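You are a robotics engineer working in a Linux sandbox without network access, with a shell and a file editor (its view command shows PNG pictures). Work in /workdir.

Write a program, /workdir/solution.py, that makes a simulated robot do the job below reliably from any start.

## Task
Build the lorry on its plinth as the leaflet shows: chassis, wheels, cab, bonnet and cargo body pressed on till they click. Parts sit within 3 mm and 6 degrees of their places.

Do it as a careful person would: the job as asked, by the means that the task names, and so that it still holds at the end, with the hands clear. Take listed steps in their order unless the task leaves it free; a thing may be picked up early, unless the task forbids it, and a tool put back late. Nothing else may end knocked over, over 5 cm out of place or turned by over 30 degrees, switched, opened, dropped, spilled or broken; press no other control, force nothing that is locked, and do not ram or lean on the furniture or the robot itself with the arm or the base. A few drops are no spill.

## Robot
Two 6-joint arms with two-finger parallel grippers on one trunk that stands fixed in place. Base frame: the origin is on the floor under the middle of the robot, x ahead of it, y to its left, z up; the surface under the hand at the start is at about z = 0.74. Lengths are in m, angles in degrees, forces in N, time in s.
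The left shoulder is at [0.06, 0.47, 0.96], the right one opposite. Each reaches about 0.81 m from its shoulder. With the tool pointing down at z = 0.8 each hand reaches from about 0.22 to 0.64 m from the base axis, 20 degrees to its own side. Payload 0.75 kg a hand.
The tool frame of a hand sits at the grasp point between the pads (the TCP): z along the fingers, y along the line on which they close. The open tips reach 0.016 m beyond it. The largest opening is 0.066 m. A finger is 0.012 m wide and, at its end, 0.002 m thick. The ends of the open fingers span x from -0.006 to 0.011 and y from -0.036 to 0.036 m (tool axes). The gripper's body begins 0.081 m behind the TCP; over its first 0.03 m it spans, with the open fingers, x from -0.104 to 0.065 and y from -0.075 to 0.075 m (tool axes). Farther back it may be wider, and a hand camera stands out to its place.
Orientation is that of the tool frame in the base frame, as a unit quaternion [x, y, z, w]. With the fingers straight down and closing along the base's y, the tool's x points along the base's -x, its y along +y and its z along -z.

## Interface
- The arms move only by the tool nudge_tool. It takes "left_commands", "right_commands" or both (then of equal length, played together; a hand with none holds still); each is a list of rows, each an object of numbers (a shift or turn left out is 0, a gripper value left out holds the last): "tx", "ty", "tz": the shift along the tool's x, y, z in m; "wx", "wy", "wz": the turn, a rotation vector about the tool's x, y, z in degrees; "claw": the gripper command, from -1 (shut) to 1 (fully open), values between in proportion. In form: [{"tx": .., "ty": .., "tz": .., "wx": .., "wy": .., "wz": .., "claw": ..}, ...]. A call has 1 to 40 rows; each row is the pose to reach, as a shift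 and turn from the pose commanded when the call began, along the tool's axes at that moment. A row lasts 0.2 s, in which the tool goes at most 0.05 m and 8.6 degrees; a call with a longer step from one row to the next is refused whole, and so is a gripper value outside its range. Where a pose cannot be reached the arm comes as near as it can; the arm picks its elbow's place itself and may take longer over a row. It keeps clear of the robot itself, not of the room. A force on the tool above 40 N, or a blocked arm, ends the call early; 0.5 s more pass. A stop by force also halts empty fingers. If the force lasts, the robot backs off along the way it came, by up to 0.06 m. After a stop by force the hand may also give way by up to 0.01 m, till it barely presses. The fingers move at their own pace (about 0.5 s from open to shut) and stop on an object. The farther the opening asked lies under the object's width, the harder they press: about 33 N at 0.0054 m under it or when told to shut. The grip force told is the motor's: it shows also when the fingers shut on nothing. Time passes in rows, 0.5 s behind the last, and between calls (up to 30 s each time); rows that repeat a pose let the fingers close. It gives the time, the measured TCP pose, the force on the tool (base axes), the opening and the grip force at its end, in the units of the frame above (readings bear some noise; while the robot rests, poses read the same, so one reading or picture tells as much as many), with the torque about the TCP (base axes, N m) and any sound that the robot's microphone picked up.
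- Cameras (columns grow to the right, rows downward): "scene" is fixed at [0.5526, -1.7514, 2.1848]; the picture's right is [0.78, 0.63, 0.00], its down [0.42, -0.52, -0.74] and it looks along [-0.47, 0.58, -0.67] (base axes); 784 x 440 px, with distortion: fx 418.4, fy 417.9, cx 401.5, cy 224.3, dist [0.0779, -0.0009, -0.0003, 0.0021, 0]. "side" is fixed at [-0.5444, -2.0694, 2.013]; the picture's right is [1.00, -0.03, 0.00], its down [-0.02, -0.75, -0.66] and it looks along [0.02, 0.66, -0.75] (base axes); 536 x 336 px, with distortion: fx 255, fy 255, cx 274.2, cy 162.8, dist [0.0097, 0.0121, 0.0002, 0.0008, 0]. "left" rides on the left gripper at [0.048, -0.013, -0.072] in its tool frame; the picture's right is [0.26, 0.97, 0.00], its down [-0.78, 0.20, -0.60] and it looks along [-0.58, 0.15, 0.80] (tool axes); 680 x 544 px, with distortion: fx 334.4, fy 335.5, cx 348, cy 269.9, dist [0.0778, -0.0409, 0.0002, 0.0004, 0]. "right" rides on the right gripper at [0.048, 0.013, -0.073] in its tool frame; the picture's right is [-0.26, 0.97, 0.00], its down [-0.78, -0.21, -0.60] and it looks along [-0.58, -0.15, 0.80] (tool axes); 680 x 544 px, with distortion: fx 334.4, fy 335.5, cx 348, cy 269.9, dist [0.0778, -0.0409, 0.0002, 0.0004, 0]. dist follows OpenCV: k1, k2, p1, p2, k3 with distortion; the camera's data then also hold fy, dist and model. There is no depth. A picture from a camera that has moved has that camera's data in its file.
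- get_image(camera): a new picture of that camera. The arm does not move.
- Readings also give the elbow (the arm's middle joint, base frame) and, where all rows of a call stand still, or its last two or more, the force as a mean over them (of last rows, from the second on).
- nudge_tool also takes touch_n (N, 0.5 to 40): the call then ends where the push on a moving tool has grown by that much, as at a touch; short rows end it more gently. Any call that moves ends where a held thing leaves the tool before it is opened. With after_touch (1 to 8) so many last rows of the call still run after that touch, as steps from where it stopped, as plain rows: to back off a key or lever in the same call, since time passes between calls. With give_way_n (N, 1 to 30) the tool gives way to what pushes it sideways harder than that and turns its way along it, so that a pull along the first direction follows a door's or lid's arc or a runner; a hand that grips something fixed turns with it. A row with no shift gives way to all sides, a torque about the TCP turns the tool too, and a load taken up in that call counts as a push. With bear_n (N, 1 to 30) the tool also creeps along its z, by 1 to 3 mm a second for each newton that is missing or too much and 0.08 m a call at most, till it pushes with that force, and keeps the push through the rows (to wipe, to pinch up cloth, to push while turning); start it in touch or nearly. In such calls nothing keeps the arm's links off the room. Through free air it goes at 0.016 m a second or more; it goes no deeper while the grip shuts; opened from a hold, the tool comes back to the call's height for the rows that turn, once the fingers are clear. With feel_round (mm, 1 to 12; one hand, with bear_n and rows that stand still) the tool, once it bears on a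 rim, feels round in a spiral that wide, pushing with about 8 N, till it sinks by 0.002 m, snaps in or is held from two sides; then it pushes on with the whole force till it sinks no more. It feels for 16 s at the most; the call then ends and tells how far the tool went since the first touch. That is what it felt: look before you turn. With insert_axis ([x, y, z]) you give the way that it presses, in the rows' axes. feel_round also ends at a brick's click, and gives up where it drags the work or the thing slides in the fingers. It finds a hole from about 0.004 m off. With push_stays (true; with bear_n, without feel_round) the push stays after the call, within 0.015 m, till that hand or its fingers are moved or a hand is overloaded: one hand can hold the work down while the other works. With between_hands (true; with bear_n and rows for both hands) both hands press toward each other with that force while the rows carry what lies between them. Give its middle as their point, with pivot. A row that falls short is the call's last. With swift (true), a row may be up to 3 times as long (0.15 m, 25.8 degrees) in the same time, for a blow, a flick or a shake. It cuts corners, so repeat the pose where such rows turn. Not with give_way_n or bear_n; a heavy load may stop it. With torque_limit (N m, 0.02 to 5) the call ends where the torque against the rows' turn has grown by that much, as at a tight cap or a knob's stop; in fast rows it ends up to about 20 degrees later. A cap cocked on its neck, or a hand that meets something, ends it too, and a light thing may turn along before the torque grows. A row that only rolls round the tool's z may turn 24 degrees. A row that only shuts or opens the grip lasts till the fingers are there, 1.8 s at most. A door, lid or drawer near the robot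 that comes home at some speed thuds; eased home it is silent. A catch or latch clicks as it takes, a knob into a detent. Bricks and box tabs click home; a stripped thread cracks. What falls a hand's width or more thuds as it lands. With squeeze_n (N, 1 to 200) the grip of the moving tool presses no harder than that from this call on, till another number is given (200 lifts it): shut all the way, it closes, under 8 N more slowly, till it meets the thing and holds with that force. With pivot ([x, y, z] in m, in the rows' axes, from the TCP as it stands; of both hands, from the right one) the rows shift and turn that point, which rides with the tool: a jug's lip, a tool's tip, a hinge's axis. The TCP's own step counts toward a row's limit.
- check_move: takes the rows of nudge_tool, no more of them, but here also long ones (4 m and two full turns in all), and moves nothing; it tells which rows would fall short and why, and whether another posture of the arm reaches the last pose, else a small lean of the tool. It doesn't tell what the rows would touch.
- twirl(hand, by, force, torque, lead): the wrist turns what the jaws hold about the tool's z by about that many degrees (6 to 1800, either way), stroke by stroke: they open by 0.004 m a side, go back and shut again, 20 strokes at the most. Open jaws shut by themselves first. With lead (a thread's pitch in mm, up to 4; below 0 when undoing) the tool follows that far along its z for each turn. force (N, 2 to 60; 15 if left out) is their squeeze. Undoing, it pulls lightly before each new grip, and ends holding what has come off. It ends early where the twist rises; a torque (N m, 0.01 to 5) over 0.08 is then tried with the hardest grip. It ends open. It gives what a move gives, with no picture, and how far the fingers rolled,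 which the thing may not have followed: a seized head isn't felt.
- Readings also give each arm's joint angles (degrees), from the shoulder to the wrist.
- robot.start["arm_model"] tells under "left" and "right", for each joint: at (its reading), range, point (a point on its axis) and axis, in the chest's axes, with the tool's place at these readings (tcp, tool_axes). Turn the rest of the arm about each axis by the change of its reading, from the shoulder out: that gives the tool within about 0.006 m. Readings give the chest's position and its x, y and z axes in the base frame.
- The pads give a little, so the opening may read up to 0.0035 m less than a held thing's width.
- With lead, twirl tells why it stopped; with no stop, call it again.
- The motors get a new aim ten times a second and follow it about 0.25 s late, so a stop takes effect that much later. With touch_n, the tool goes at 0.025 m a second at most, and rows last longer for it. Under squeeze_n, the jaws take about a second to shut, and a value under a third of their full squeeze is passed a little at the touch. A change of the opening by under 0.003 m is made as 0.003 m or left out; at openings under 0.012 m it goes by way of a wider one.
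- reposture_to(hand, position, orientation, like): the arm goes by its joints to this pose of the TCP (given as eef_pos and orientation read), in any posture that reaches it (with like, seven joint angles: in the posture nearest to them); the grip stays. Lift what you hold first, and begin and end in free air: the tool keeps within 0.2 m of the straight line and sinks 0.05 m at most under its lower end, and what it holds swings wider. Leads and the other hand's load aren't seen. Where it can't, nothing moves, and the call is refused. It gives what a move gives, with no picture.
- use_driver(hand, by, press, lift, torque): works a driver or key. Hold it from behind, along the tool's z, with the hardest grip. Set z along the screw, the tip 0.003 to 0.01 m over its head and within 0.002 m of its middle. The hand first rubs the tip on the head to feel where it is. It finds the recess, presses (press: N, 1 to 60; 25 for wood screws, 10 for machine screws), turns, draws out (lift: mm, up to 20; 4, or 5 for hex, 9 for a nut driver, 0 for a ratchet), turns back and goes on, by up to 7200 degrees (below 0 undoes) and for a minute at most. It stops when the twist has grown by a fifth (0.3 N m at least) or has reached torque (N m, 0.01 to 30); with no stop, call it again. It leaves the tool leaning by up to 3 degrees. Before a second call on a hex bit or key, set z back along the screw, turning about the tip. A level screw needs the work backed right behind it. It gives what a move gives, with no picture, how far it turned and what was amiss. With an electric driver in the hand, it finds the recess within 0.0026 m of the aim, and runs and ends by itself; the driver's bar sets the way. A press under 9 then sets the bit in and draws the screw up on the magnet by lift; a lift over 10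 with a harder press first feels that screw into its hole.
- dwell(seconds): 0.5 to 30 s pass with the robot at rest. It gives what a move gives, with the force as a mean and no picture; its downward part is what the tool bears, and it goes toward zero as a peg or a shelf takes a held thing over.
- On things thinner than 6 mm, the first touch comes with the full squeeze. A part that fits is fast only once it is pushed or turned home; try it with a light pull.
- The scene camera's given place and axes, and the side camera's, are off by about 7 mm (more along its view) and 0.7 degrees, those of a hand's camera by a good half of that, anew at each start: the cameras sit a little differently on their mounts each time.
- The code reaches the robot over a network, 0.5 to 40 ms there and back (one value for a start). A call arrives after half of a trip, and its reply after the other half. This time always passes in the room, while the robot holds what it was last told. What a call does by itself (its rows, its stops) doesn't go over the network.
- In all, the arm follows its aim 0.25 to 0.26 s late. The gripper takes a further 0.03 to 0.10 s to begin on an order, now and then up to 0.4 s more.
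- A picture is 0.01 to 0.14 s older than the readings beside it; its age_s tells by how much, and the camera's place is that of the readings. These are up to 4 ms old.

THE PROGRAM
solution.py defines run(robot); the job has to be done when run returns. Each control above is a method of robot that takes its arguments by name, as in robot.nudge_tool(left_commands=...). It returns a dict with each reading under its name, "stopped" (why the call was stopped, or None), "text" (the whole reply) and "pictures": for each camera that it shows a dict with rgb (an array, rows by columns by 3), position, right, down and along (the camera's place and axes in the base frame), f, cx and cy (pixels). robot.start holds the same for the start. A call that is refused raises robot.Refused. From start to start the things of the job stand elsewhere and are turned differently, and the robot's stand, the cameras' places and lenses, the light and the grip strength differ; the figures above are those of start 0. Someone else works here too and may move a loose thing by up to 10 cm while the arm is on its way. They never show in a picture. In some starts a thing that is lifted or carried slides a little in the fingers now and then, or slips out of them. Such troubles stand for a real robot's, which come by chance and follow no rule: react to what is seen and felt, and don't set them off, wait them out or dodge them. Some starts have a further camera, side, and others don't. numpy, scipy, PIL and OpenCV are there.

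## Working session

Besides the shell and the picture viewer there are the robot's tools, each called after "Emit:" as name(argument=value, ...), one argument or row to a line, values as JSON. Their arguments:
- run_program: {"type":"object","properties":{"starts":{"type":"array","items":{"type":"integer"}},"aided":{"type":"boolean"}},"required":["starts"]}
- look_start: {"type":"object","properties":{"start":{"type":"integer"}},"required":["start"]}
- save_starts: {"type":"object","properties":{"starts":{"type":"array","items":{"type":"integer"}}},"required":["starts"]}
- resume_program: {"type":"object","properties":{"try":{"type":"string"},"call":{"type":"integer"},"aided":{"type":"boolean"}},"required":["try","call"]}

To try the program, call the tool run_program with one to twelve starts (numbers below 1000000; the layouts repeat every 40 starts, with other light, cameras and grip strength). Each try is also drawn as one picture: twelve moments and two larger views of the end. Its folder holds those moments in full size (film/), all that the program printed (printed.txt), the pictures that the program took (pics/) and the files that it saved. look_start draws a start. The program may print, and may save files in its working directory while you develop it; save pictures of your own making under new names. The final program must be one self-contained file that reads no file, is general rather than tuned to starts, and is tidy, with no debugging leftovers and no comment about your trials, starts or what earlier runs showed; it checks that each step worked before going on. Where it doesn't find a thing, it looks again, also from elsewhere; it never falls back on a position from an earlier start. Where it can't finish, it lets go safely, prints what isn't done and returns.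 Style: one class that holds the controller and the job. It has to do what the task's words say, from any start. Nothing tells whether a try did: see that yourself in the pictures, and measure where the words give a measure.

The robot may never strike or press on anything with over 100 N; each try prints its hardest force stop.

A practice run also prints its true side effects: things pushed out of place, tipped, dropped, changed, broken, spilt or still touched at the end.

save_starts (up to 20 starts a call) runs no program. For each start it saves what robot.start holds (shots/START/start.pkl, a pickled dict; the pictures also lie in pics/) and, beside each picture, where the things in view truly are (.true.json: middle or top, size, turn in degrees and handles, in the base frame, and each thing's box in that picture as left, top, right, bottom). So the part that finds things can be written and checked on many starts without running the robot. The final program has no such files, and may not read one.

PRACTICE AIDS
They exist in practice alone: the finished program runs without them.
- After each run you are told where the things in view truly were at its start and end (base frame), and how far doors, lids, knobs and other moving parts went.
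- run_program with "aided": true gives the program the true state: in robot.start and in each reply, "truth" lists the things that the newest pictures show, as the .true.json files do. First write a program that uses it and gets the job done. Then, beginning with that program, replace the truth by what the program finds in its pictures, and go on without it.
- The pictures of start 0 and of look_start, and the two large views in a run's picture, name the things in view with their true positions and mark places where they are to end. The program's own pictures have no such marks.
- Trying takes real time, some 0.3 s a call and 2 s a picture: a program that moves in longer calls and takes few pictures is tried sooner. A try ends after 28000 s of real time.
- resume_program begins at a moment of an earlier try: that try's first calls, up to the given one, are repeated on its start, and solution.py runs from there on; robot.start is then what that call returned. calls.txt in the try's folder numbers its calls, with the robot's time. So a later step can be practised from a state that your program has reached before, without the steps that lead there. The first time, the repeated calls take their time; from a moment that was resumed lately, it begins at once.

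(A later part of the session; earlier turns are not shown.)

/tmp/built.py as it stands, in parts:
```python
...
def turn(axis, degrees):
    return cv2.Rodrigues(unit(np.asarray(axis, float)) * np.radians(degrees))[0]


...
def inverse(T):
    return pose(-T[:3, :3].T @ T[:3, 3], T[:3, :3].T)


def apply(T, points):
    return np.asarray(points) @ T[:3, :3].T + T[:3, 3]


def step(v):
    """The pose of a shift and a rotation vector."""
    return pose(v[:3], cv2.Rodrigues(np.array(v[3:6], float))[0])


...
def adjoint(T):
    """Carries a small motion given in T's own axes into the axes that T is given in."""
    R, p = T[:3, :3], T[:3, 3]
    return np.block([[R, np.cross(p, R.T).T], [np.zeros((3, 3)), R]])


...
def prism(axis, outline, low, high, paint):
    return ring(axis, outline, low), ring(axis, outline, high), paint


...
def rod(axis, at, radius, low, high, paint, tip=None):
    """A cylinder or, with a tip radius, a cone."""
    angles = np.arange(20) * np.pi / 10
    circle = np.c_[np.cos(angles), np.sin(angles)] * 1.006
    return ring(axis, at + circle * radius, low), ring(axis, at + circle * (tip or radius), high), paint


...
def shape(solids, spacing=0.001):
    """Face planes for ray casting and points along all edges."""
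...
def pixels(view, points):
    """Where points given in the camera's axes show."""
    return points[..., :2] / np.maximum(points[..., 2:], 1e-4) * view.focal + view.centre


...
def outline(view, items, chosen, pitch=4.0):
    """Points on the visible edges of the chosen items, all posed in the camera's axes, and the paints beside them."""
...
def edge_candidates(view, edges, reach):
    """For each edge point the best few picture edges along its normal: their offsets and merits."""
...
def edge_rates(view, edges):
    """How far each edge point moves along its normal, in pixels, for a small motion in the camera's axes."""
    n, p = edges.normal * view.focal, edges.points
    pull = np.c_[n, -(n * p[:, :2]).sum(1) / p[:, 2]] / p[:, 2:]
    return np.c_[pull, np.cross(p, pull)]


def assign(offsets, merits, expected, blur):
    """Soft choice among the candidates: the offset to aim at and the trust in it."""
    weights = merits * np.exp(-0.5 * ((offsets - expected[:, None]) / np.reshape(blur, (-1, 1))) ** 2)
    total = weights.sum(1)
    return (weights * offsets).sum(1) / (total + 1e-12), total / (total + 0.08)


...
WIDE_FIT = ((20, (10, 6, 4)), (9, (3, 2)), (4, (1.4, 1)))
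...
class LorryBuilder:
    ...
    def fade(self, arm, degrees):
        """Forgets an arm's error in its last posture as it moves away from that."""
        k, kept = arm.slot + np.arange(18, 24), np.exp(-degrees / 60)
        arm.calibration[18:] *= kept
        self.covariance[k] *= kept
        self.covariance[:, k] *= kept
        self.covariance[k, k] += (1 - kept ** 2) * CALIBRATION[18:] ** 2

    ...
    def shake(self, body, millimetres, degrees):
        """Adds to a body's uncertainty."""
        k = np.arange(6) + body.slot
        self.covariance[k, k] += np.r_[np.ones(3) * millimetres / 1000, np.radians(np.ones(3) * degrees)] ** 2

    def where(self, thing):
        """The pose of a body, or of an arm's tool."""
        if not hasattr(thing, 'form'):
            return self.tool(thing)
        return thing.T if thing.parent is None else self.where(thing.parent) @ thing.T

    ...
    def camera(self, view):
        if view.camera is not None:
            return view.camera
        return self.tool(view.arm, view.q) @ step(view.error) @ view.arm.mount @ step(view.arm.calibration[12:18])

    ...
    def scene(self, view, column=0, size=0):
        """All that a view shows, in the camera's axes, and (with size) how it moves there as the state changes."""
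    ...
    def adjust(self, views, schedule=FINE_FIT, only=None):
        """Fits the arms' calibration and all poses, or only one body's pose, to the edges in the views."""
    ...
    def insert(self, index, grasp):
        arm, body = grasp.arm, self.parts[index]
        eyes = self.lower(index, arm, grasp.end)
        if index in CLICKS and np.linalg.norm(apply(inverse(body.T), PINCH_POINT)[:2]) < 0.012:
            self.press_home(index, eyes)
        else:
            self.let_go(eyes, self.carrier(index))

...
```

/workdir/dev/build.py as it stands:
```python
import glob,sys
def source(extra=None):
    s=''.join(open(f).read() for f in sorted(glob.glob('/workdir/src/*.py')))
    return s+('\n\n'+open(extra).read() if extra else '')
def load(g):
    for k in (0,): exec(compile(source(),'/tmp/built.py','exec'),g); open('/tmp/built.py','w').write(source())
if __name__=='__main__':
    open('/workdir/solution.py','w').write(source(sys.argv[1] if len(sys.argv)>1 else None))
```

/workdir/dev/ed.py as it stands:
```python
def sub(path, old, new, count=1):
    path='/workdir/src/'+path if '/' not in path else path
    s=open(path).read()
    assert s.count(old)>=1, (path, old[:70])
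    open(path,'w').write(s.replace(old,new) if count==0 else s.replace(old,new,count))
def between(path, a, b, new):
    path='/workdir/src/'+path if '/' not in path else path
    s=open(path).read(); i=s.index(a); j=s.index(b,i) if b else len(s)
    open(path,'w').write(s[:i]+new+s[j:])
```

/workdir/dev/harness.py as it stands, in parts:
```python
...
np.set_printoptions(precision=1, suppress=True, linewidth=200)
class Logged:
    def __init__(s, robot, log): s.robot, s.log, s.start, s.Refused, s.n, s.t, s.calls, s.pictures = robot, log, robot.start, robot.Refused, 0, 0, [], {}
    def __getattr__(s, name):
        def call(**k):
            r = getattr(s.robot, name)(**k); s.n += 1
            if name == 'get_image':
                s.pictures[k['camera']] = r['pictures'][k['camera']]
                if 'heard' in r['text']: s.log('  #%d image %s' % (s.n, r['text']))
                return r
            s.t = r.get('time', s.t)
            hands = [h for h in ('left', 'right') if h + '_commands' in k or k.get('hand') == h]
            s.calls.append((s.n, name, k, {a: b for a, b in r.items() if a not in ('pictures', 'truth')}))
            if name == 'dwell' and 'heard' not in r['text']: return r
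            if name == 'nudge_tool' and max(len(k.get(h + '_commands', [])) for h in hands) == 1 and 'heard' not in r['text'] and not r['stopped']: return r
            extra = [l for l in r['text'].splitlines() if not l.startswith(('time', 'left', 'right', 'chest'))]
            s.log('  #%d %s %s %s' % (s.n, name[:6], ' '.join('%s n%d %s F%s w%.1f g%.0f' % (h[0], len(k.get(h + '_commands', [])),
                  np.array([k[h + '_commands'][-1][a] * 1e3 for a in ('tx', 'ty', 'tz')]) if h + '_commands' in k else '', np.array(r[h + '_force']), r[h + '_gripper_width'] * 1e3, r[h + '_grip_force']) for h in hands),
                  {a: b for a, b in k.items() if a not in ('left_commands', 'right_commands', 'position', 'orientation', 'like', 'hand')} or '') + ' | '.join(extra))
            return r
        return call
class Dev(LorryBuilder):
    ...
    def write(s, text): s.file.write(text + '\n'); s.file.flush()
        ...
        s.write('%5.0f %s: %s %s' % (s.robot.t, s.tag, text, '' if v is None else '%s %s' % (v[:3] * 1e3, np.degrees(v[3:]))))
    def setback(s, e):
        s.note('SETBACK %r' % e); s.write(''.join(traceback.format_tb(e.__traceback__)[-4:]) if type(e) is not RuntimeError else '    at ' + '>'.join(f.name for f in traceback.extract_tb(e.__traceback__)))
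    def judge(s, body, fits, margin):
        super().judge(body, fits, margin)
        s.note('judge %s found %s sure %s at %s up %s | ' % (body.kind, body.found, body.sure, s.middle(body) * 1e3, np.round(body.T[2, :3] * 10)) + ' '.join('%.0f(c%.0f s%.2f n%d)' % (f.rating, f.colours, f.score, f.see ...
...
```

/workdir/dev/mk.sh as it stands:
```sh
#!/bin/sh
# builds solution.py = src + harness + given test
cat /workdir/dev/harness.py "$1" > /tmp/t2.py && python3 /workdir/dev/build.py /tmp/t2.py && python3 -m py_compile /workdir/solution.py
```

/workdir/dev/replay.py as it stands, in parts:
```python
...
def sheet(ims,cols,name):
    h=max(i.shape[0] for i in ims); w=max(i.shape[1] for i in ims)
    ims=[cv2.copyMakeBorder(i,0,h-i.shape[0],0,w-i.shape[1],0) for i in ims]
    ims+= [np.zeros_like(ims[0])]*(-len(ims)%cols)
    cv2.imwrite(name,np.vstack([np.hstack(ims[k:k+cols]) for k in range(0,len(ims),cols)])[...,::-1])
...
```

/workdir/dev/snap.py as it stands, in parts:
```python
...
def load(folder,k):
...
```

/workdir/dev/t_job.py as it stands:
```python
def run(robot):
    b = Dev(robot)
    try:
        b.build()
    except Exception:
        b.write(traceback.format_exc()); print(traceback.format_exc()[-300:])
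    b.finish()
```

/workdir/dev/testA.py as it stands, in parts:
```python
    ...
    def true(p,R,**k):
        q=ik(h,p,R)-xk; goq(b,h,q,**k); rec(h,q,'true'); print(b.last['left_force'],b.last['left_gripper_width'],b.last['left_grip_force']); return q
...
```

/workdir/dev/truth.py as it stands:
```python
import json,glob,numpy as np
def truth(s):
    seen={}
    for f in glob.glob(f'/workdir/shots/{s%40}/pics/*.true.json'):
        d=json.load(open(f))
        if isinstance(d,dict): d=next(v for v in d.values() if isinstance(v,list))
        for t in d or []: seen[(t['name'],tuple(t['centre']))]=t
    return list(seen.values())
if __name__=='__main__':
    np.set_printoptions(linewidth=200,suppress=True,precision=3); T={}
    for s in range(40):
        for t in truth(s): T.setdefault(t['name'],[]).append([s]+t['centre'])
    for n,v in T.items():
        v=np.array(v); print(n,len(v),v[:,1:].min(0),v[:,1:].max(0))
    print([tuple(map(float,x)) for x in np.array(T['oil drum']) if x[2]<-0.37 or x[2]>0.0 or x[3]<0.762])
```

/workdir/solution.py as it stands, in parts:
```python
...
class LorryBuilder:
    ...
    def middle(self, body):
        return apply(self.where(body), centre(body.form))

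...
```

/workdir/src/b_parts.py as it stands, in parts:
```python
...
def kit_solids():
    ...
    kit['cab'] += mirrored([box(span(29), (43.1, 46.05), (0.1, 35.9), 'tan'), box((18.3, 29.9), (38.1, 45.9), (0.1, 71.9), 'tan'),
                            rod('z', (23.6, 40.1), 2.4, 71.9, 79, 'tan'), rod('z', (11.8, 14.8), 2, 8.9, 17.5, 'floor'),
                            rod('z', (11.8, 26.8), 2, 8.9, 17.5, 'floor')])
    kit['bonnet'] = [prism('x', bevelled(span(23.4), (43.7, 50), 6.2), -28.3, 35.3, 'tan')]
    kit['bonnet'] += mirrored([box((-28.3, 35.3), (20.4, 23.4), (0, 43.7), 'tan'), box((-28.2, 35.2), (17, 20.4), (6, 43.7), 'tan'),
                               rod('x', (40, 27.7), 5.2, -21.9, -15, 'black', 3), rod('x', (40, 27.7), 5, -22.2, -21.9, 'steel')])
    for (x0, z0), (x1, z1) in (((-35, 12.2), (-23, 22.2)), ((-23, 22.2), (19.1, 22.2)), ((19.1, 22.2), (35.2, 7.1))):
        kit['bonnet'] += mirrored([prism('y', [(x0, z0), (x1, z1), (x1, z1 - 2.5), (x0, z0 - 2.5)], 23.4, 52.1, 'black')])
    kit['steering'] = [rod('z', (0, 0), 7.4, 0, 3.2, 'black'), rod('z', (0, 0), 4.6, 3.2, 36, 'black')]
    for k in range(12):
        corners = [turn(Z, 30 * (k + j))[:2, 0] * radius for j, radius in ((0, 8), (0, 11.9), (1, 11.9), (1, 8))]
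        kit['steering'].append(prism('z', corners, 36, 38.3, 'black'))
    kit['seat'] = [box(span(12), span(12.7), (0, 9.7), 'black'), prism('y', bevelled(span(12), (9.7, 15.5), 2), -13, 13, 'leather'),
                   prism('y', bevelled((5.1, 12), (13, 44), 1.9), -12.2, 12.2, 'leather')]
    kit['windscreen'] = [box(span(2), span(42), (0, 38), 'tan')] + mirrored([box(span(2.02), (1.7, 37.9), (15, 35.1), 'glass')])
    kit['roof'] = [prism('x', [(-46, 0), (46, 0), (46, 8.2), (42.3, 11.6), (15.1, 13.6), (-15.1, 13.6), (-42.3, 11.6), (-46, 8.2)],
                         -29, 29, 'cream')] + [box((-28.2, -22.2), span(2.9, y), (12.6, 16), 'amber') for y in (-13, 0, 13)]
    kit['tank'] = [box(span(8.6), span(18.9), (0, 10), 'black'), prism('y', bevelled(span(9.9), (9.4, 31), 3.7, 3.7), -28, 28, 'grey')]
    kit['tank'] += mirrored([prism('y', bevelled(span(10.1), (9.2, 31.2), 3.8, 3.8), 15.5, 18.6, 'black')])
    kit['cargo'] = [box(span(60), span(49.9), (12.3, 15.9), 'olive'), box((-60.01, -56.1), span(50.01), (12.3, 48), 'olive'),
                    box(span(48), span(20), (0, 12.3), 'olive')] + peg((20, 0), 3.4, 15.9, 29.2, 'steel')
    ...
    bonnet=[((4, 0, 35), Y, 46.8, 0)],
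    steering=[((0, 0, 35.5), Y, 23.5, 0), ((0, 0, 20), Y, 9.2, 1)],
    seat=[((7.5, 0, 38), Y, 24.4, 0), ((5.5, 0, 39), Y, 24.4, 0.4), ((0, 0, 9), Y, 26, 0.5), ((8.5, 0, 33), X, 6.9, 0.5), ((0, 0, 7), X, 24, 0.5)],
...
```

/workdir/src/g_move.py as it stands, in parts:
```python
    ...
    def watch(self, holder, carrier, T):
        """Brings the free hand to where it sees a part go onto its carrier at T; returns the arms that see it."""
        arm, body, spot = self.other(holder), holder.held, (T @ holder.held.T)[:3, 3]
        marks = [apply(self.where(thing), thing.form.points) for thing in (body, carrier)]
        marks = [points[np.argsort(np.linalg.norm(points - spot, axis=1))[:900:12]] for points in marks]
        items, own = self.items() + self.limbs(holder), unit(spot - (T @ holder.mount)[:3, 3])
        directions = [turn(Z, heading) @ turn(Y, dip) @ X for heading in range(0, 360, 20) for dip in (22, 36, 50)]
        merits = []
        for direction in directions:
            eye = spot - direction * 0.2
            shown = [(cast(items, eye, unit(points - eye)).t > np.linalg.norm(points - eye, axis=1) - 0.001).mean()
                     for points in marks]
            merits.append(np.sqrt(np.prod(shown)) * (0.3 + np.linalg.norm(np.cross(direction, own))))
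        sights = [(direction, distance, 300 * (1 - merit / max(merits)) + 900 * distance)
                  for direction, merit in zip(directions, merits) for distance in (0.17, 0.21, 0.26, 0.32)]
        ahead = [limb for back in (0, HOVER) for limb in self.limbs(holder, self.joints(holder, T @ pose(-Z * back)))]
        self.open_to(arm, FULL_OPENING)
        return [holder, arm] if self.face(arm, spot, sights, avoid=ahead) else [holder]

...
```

View /tmp/ov.png

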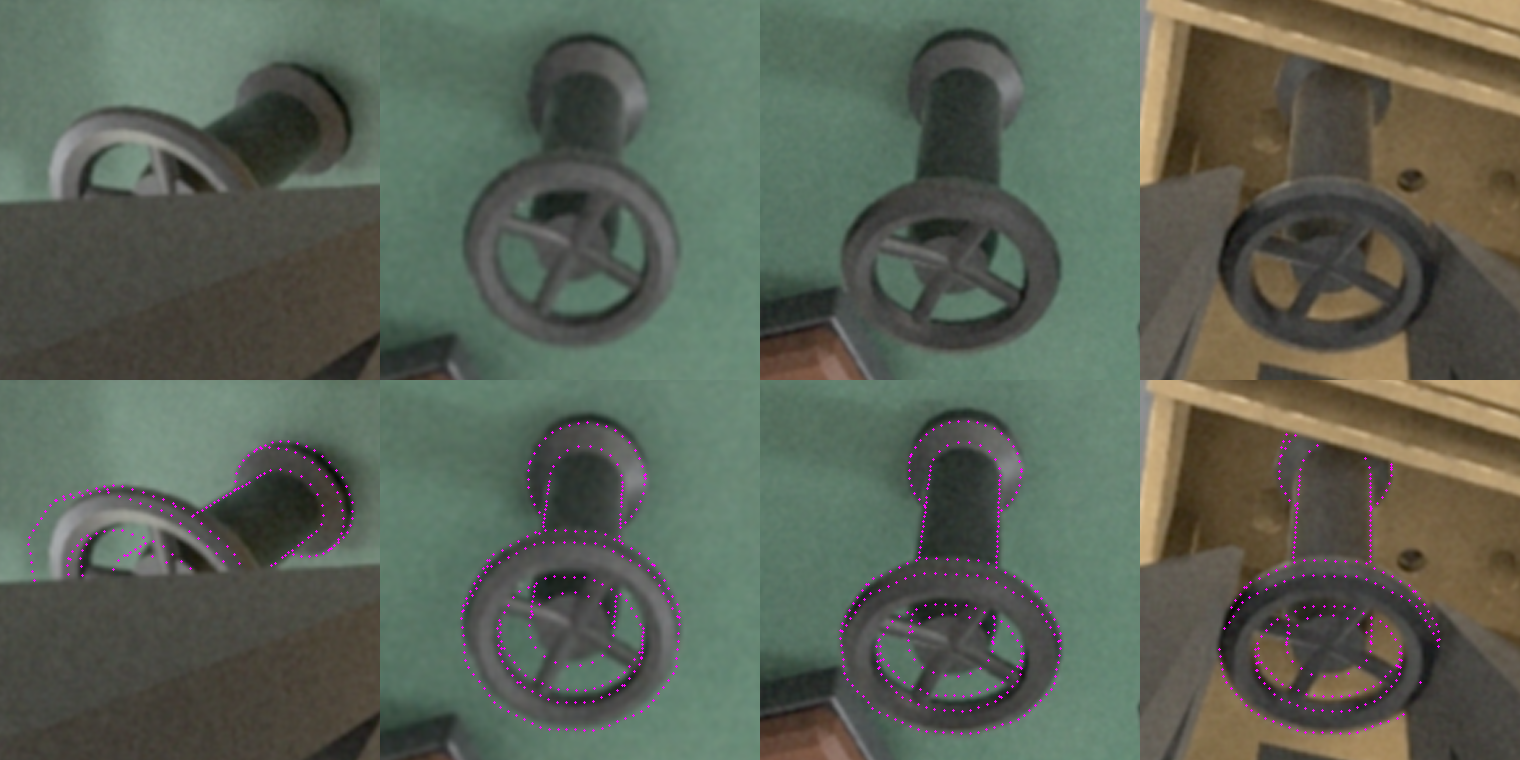

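```bash
cd /workdir/dev && python3 - <<'E'
from truth import truth
seen=set()
for s in (5,2,7):
  for x in truth(s):
    if x['name'] not in seen and not x.get('tilt'):
        seen.add(x['name']); print({k:(v if not hasattr(v,'round') else v.round(4).tolist()) for k,v in x.items() if k in('name','centre','size','top','tilt')})
E
cat > dims.py <<'E'
"""refine a part's dimensions on logged views: from dims import *; tune(kind, make, params, sets) ; sets=[(folder,[k..],part index)]"""
from snap import *
def gather(folder,ks,index):
    out=[]
    for k in ks:
        b,arm,view,tag=load(folder,k); b.fade(arm,20)
        for x in b.bodies: b.shake(x,0.3,0.3)
        b.adjust([view],WIDE_FIT); view.camera=b.camera(view); body=b.parts[index]
        items,owners=b.scene(view)
        out.append((view,[it for it,o in zip(items,owners) if o is not body],inverse(view.camera)@b.where(body),b.where(body)))
    return out
def fitset(form,vs,T,shared,sig=(2e-3,0.05),rounds=((6,2.5),(4,1.3),(3,0.9))):
    """one pose for all views, each view may be off a little"""
    n=len(vs); e=np.zeros((n,6)); total=0
    for reach,blur in rounds:
        H=np.diag(np.r_[np.repeat(sig,3),np.tile([3e-4]*3+[1e-3]*3,n)]**-2.); g=np.r_[np.zeros(6),-(H.diagonal()[6:]*e.ravel())]; total=count=0
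        for i,(view,items,_,_) in enumerate(vs):
            C=inverse(view.camera)@T@step(e[i]); ed=outline(view,items+[(form,C)],[len(items)],2.0)
            if not len(ed.uv): continue
            off,mer=edge_candidates(view,ed,reach); aim,tr=assign(off,mer,np.zeros(len(off)),blur); M=edge_rates(view,ed)@adjoint(C)
            A=np.zeros((len(M),len(H))); A[:,:6]=M; A[:,6+6*i:12+6*i]=M; w=tr/blur**2/(1+len(M)/80)
            H+=A.T*w@A; g+=A.T*w@aim; total+=(tr*np.exp(-aim**2/(2*.6**2))).sum(); count+=len(M)
        d=np.linalg.solve(H,g); T=T@step(d[:6]); e+=d[6:].reshape(n,6)
    return total,count,T
def tune(make,params,sets,steps=(0.6,0.3,0.15),fixed=()):
    data=[gather(*s) for s in sets]; poses=[d[-1][3] for d in data]
    def value(p):
        form=shape(make(**p)); r=[fitset(form,d,T,True) for d,T in zip(data,poses)]
        t,c=sum(x[0] for x in r),sum(x[1] for x in r); return t-0.2*c,t/c,[x[2] for x in r]
    for _ in range(2): best=value(params); poses=best[2]
    print('start',best[:2])
    for st in steps:
        for k in params:
            if k in fixed: continue
            for sg in (1,-1):
                better=False
                for _ in range(4):
                    p=dict(params); p[k]=round(p[k]+sg*st,2)
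                    try: v=value(p)
                    except Exception: break
                    if v[0]<=best[0]+0.3: break
                    params,best,better=p,v,True
                if better: break
            poses=best[2]; best=value(params)
        print(st,np.round(best[:2],3),params,flush=True)
    return params,data,poses
def show(make,params,data,poses,picks,size=380):
    form=shape(make(**params)); ims=[]
    for s,i in picks:
        view,items,_,_=data[s][i]; T=fitset(form,[data[s][i]],poses[s],True,sig=(4e-4,.003))[2]; C=inverse(view.camera)@T
        uv=pixels(view,apply(C,np.vstack(form.corners))); c=(uv.min(0)+uv.max(0))/2; h=np.ptp(uv,axis=0).max()*.55+4
        k=size/(2*h); M=np.array([[k,0,-k*(c[0]-h)],[0,k,-k*(c[1]-h)]]); im=(255*np.clip(cv2.warpAffine(view.rgb,M,(size,size),flags=cv2.INTER_CUBIC)/255,0,1)**0.7).astype(np.uint8)
        for u,v in outline(view,items+[(form,C)],[len(items)],max(1,6/k)).uv@M[:,:2].T+M[:,2]: cv2.circle(im,(int(round(u)),int(round(v))),1,(255,0,255),-1)
        ims.append(im)
    sheet(ims,4,'/tmp/ov.png')
E
cat > /tmp/st.py <<'E'
import sys; sys.path.insert(0,'/workdir/dev')
from dims import *
def make(rf,hf,hc,rc,top,ri,ro,z0,z1):
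    s=[rod('z',(0,0),rf,0,hf,'black'),rod('z',(0,0),rf,hf,hc,'black',rc),rod('z',(0,0),rc,hc,top,'black')]
    for k in range(16):
        s.append(prism('z',[turn(Z,22.5*(k+j))[:2,0]*r*1.01 for j,r in((0,ri),(0,ro),(1,ro),(1,ri))],z0,z1,'black'))
    return s
p,data,poses=tune(make,dict(rf=7.6,hf=3,hc=6,rc=4.6,top=33,ri=8.4,ro=11.6,z0=36,z1=39),[('013_start5',[43,77,85,86,94,95,96,108,109,110],9)])
print(poses[0][:3,3]*1e3,poses[0][:3,2])
show(make,p,data,poses,[(0,i) for i in (1,2,3,4,6,7,8,9)])
E
OMP_NUM_THREADS=1 python3 /tmp/st.py
```

```text
{'name': 'slate plinth', 'centre': [0.4, 0.106, 0.768], 'size': [0.144, 0.31, 0.057], 'tilt': 0}
{'name': 'lorry engine', 'centre': [0.267, 0.415, 0.765], 'size': [0.026, 0.044, 0.035], 'tilt': 0}
{'name': 'lorry radiator', 'centre': [0.383, 0.549, 0.762], 'size': [0.044, 0.012, 0.044], 'tilt': 0}
{'name': 'lorry seat', 'centre': [0.477, 0.524, 0.77], 'size': [0.026, 0.024, 0.044], 'tilt': 0}
{'name': 'steering column', 'centre': [0.458, 0.373, 0.767], 'size': [0.023, 0.023, 0.039], 'tilt': 0}
{'name': 'lorry windscreen', 'centre': [0.549, -0.204, 0.767], 'size': [0.084, 0.004, 0.038], 'tilt': 0}
{'name': 'cab roof', 'centre': [0.522, -0.083, 0.756], 'size': [0.092, 0.058, 0.016], 'tilt': 0}
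{'name': 'lorry fuel tank', 'centre': [0.532, 0.493, 0.763], 'size': [0.056, 0.02, 0.031], 'tilt': 0}
{'name': 'oil drum', 'centre': [0.452, -0.076, 0.769], 'size': [0.028, 0.028, 0.042], 'tilt': 0}
{'name': 'tailgate', 'centre': [0.507, -0.206, 0.761], 'size': [0.092, 0.004, 0.026], 'tilt': 0}
{'name': 'lorry chassis', 'centre': [0.408, 0.267, 0.764], 'size': [0.088, 0.288, 0.032], 'tilt': 0}
{'name': 'lorry cab', 'centre': [0.528, 0.385, 0.787], 'size': [0.092, 0.06, 0.079], 'tilt': 0}
{'name': 'lorry bonnet', 'centre': [0.377, 0.401, 0.773], 'size': [0.104, 0.07, 0.05], 'tilt': 0}
{'name': 'cargo body', 'centre': [0.284, -0.067, 0.772], 'size': [0.1, 0.12, 0.048], 'tilt': 0}
start (np.float64(187.79998110941085), np.float64(0.2615737642981675))
0.6 [525.81   0.37] {'rf': 7.6, 'hf': 3.6, 'hc': 5.4, 'rc': 4.6, 'top': 35.4, 'ri': 8.4, 'ro': 11.0, 'z0': 36, 'z1': 39}
0.3 [649.67   0.4 ] {'rf': 7.3, 'hf': 3.3, 'hc': 5.1, 'rc': 4.9, 'top': 35.4, 'ri': 8.1, 'ro': 11.0, 'z0': 36.3, 'z1': 38.7}
0.15 [712.31   0.41] {'rf': 7.45, 'hf': 3.15, 'hc': 5.4, 'rc': 4.9, 'top': 35.25, 'ri': 8.25, 'ro': 11.15, 'z0': 36.15, 'z1': 38.55}
[459.25 375.24 747.81] [ 0. -0.  1.]
```

View /tmp/ov.png

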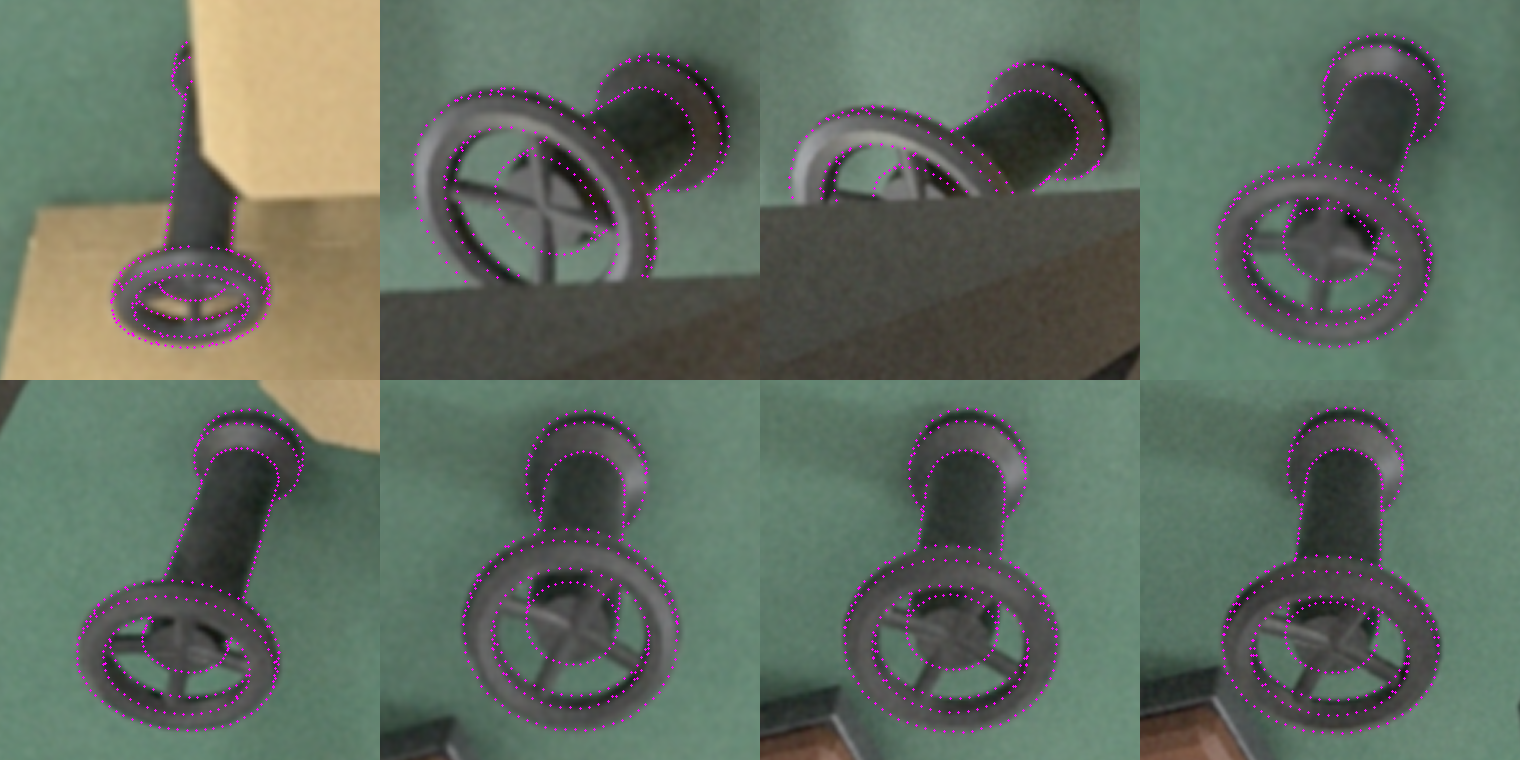

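```bash
cd /workdir/dev && cat > /tmp/st.py <<'E'
import sys; sys.path.insert(0,'/workdir/dev')
from dims import *
def make(rf,hf,hc,rc,top,R,r,z,rt,zt):
    s=[rod('z',(0,0),rf,0,hf,'black'),rod('z',(0,0),rf,hf,hc,'black',rc),rod('z',(0,0),rc,hc,top,'black'),rod('z',(0,0),rt,top,zt,'black')]
    cut=rod('y',(R,z),r,0,0,'black')[0]
    s+=[(cut@turn(Z,a),cut@turn(Z,a+22.5),'black') for a in np.arange(0,360,22.5)]
    return s
p,data,poses=tune(make,dict(rf=7.45,hf=3.15,hc=5.4,rc=4.9,top=33.5,R=9.8,r=1.6,z=37.3,rt=4,zt=36),[('013_start5',[43,77,85,86,94,95,96,108,109,110],9)],(0.3,0.15))
print(poses[0][:3,3]*1e3,poses[0][:3,2])
E
OMP_NUM_THREADS=1 python3 /tmp/st.py
```

```text
start (np.float64(545.9008489415492), np.float64(0.37485613354950326))
0.3 [691.17   0.42] {'rf': 7.45, 'hf': 3.15, 'hc': 5.1, 'rc': 4.9, 'top': 33.5, 'R': 9.8, 'r': 1.9, 'z': 37.0, 'rt': 4, 'zt': 36}
0.15 [749.39   0.44] {'rf': 7.45, 'hf': 3.0, 'hc': 4.95, 'rc': 4.9, 'top': 33.5, 'R': 9.65, 'r': 1.9, 'z': 37.0, 'rt': 4, 'zt': 36.15}
[459.25 375.23 748.12] [ 0. -0.  1.]
```

```bash
cd /workdir/dev && python3 - <<'E'
from ed import *
between('b_parts.py',"    kit['steering'] =","    kit['seat'] =","""    kit['steering'] = [rod('z', (0, 0), 7.45, 0, 3, 'black'), rod('z', (0, 0), 7.45, 3, 5, 'black', 4.9),
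                       rod('z', (0, 0), 4.9, 5, 33.5, 'black'), rod('z', (0, 0), 4, 33.5, 36.1, 'black')]
    rim = rod('y', (9.65, 37), 1.9, 0, 0, 'black')[0]
    kit['steering'] += [(rim @ turn(Z, angle), rim @ turn(Z, angle + 22.5), 'black') for angle in np.arange(0, 360, 22.5)]
""")
sub('b_parts.py',"steering=[((0, 0, 35.5), Y, 23.5, 0), ((0, 0, 20), Y, 9.2, 1)]","steering=[((0, 0, 35.5), Y, 23.2, 0), ((0, 0, 20), Y, 9.8, 1)]")
sub('g_move.py',"marks = [points[np.argsort(np.linalg.norm(points - spot, axis=1))[:900:12]] for points in marks]",
"marks = [points[np.argsort(np.linalg.norm(points - spot, axis=1) * self.random.random(len(points)))[:120]]\n                 for points in marks]")
sub('g_move.py',"merits.append(np.sqrt(np.prod(shown)) *","merits.append(np.sqrt(np.prod(np.add(shown, 0.01))) *")
h='/workdir/dev/harness.py'
sub(h,"r = getattr(s.robot, name)(**k); s.n += 1","r = getattr(s.robot, name)(**k); s.n += 1\n            for x in r.get('truth') or []: s.truth[x['name'], x.get('id', 0)] = x\n            if r.get('truth'): s.last = r['truth']")
sub(h,"s.n, s.t, s.calls, s.pictures = robot, log, robot.start, robot.Refused, 0, 0, [], {}","s.n, s.t, s.calls, s.pictures, s.truth, s.last = robot, log, robot.start, robot.Refused, 0, 0, [], {}, {}, []")
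sub(h,"    def setback(s, e):\n","""        if text.startswith(('before', 'crept', 'result')) and s.robot.last:
            out = []
            for b in (s.parts[int(s.tag.split()[0])], s.plinth):
                c = [x for x in s.robot.last if 'centre' in x and b.kind[:4].replace('tank', 'fuel') in x['name'].replace('cab roof', 'roof').replace('cab', 'cab ')]
                if c:
                    x = min(c, key=lambda x: np.linalg.norm(x['centre'] - s.middle(b))); out.append(((s.middle(b) - x['centre']) * 1e3, x.get('tilt')))
            if len(out) == 2: s.write('        truth: est-true rel. plinth %s tilt %s (plinth %s)' % (out[0][0] - out[1][0], out[0][1], out[1][0]))
    def setback(s, e):
        s.setbacks = getattr(s, 'setbacks', 0) + 1
""")
sub(h,"    def judge(s,","        if s.setbacks >= LIMIT: raise SystemError('too many setbacks')\n    def judge(s,")
sub(h,"class Logged:","LIMIT = 7\nclass Logged:")
E
python3 - <<'E'
import json,glob
f=glob.glob('/workdir/shots/5/pics/*left*.true.json')[0]; d=json.load(open(f)); print(type(d), (d if isinstance(d,list) else list(d.values())[0])[:1])
E
cat truth.py; cd /workdir && sh dev/mk.sh dev/t_job.py && wc -l solution.py; df -h /workdir | tail -1; du -sh runs
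```

```text
import json,glob,numpy as np
def truth(s):
    seen={}
    for f in glob.glob(f'/workdir/shots/{s%40}/pics/*.true.json'):
        d=json.load(open(f))
        if isinstance(d,dict): d=next(v for v in d.values() if isinstance(v,list))
        for t in d or []: seen[(t['name'],tuple(t['centre']))]=t
    return list(seen.values())
if __name__=='__main__':
    np.set_printoptions(linewidth=200,suppress=True,precision=3); T={}
    for s in range(40):
        for t in truth(s): T.setdefault(t['name'],[]).append([s]+t['centre'])
    for n,v in T.items():
        v=np.array(v); print(n,len(v),v[:,1:].min(0),v[:,1:].max(0))
    print([tuple(map(float,x)) for x in np.array(T['oil drum']) if x[2]<-0.37 or x[2]>0.0 or x[3]<0.762])
2040 solution.py
/dev/vda        252G  3.3G   78G   4% /
1.6G	runsTraceback (most recent call last):
  File "<stdin>", line 2, in <module>
TypeError: 'float' object is not subscriptable
```

```bash
cd /workdir/dev && python3 - <<'E'
from ed import *
h='/workdir/dev/harness.py'
sub(h,"\n            for x in r.get('truth') or []: s.truth[x['name'], x.get('id', 0)] = x","")
sub(h,"s.last = r['truth']","s.last = r['truth'] if isinstance(r['truth'], list) else next((v for v in r['truth'].values() if isinstance(v, list)), [])")
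E
cd /workdir; head -c 400 shots/5/pics/*left*.true.json; sh dev/mk.sh dev/t_job.py
```

```text
{"time_s": 0.0, "things": [{"name": "slate plinth", "centre": [0.4, 0.106, 0.768], "size": [0.144, 0.31, 0.057], "yaw": -94.0, "tilt": 0, "foot_top_z": [0.74, 0.797], "box": [-11, -19, 141, 170]}, {"name": "lorry engine", "centre": [0.267, 0.415, 0.765], "size": [0.026, 0.044, 0.035], "yaw": 78.0, "tilt": 0, "foot_top_z": [0.748, 0.783], "box": [400, -20, 459, 32]}, {"name": "lorry radiator", "cen
```

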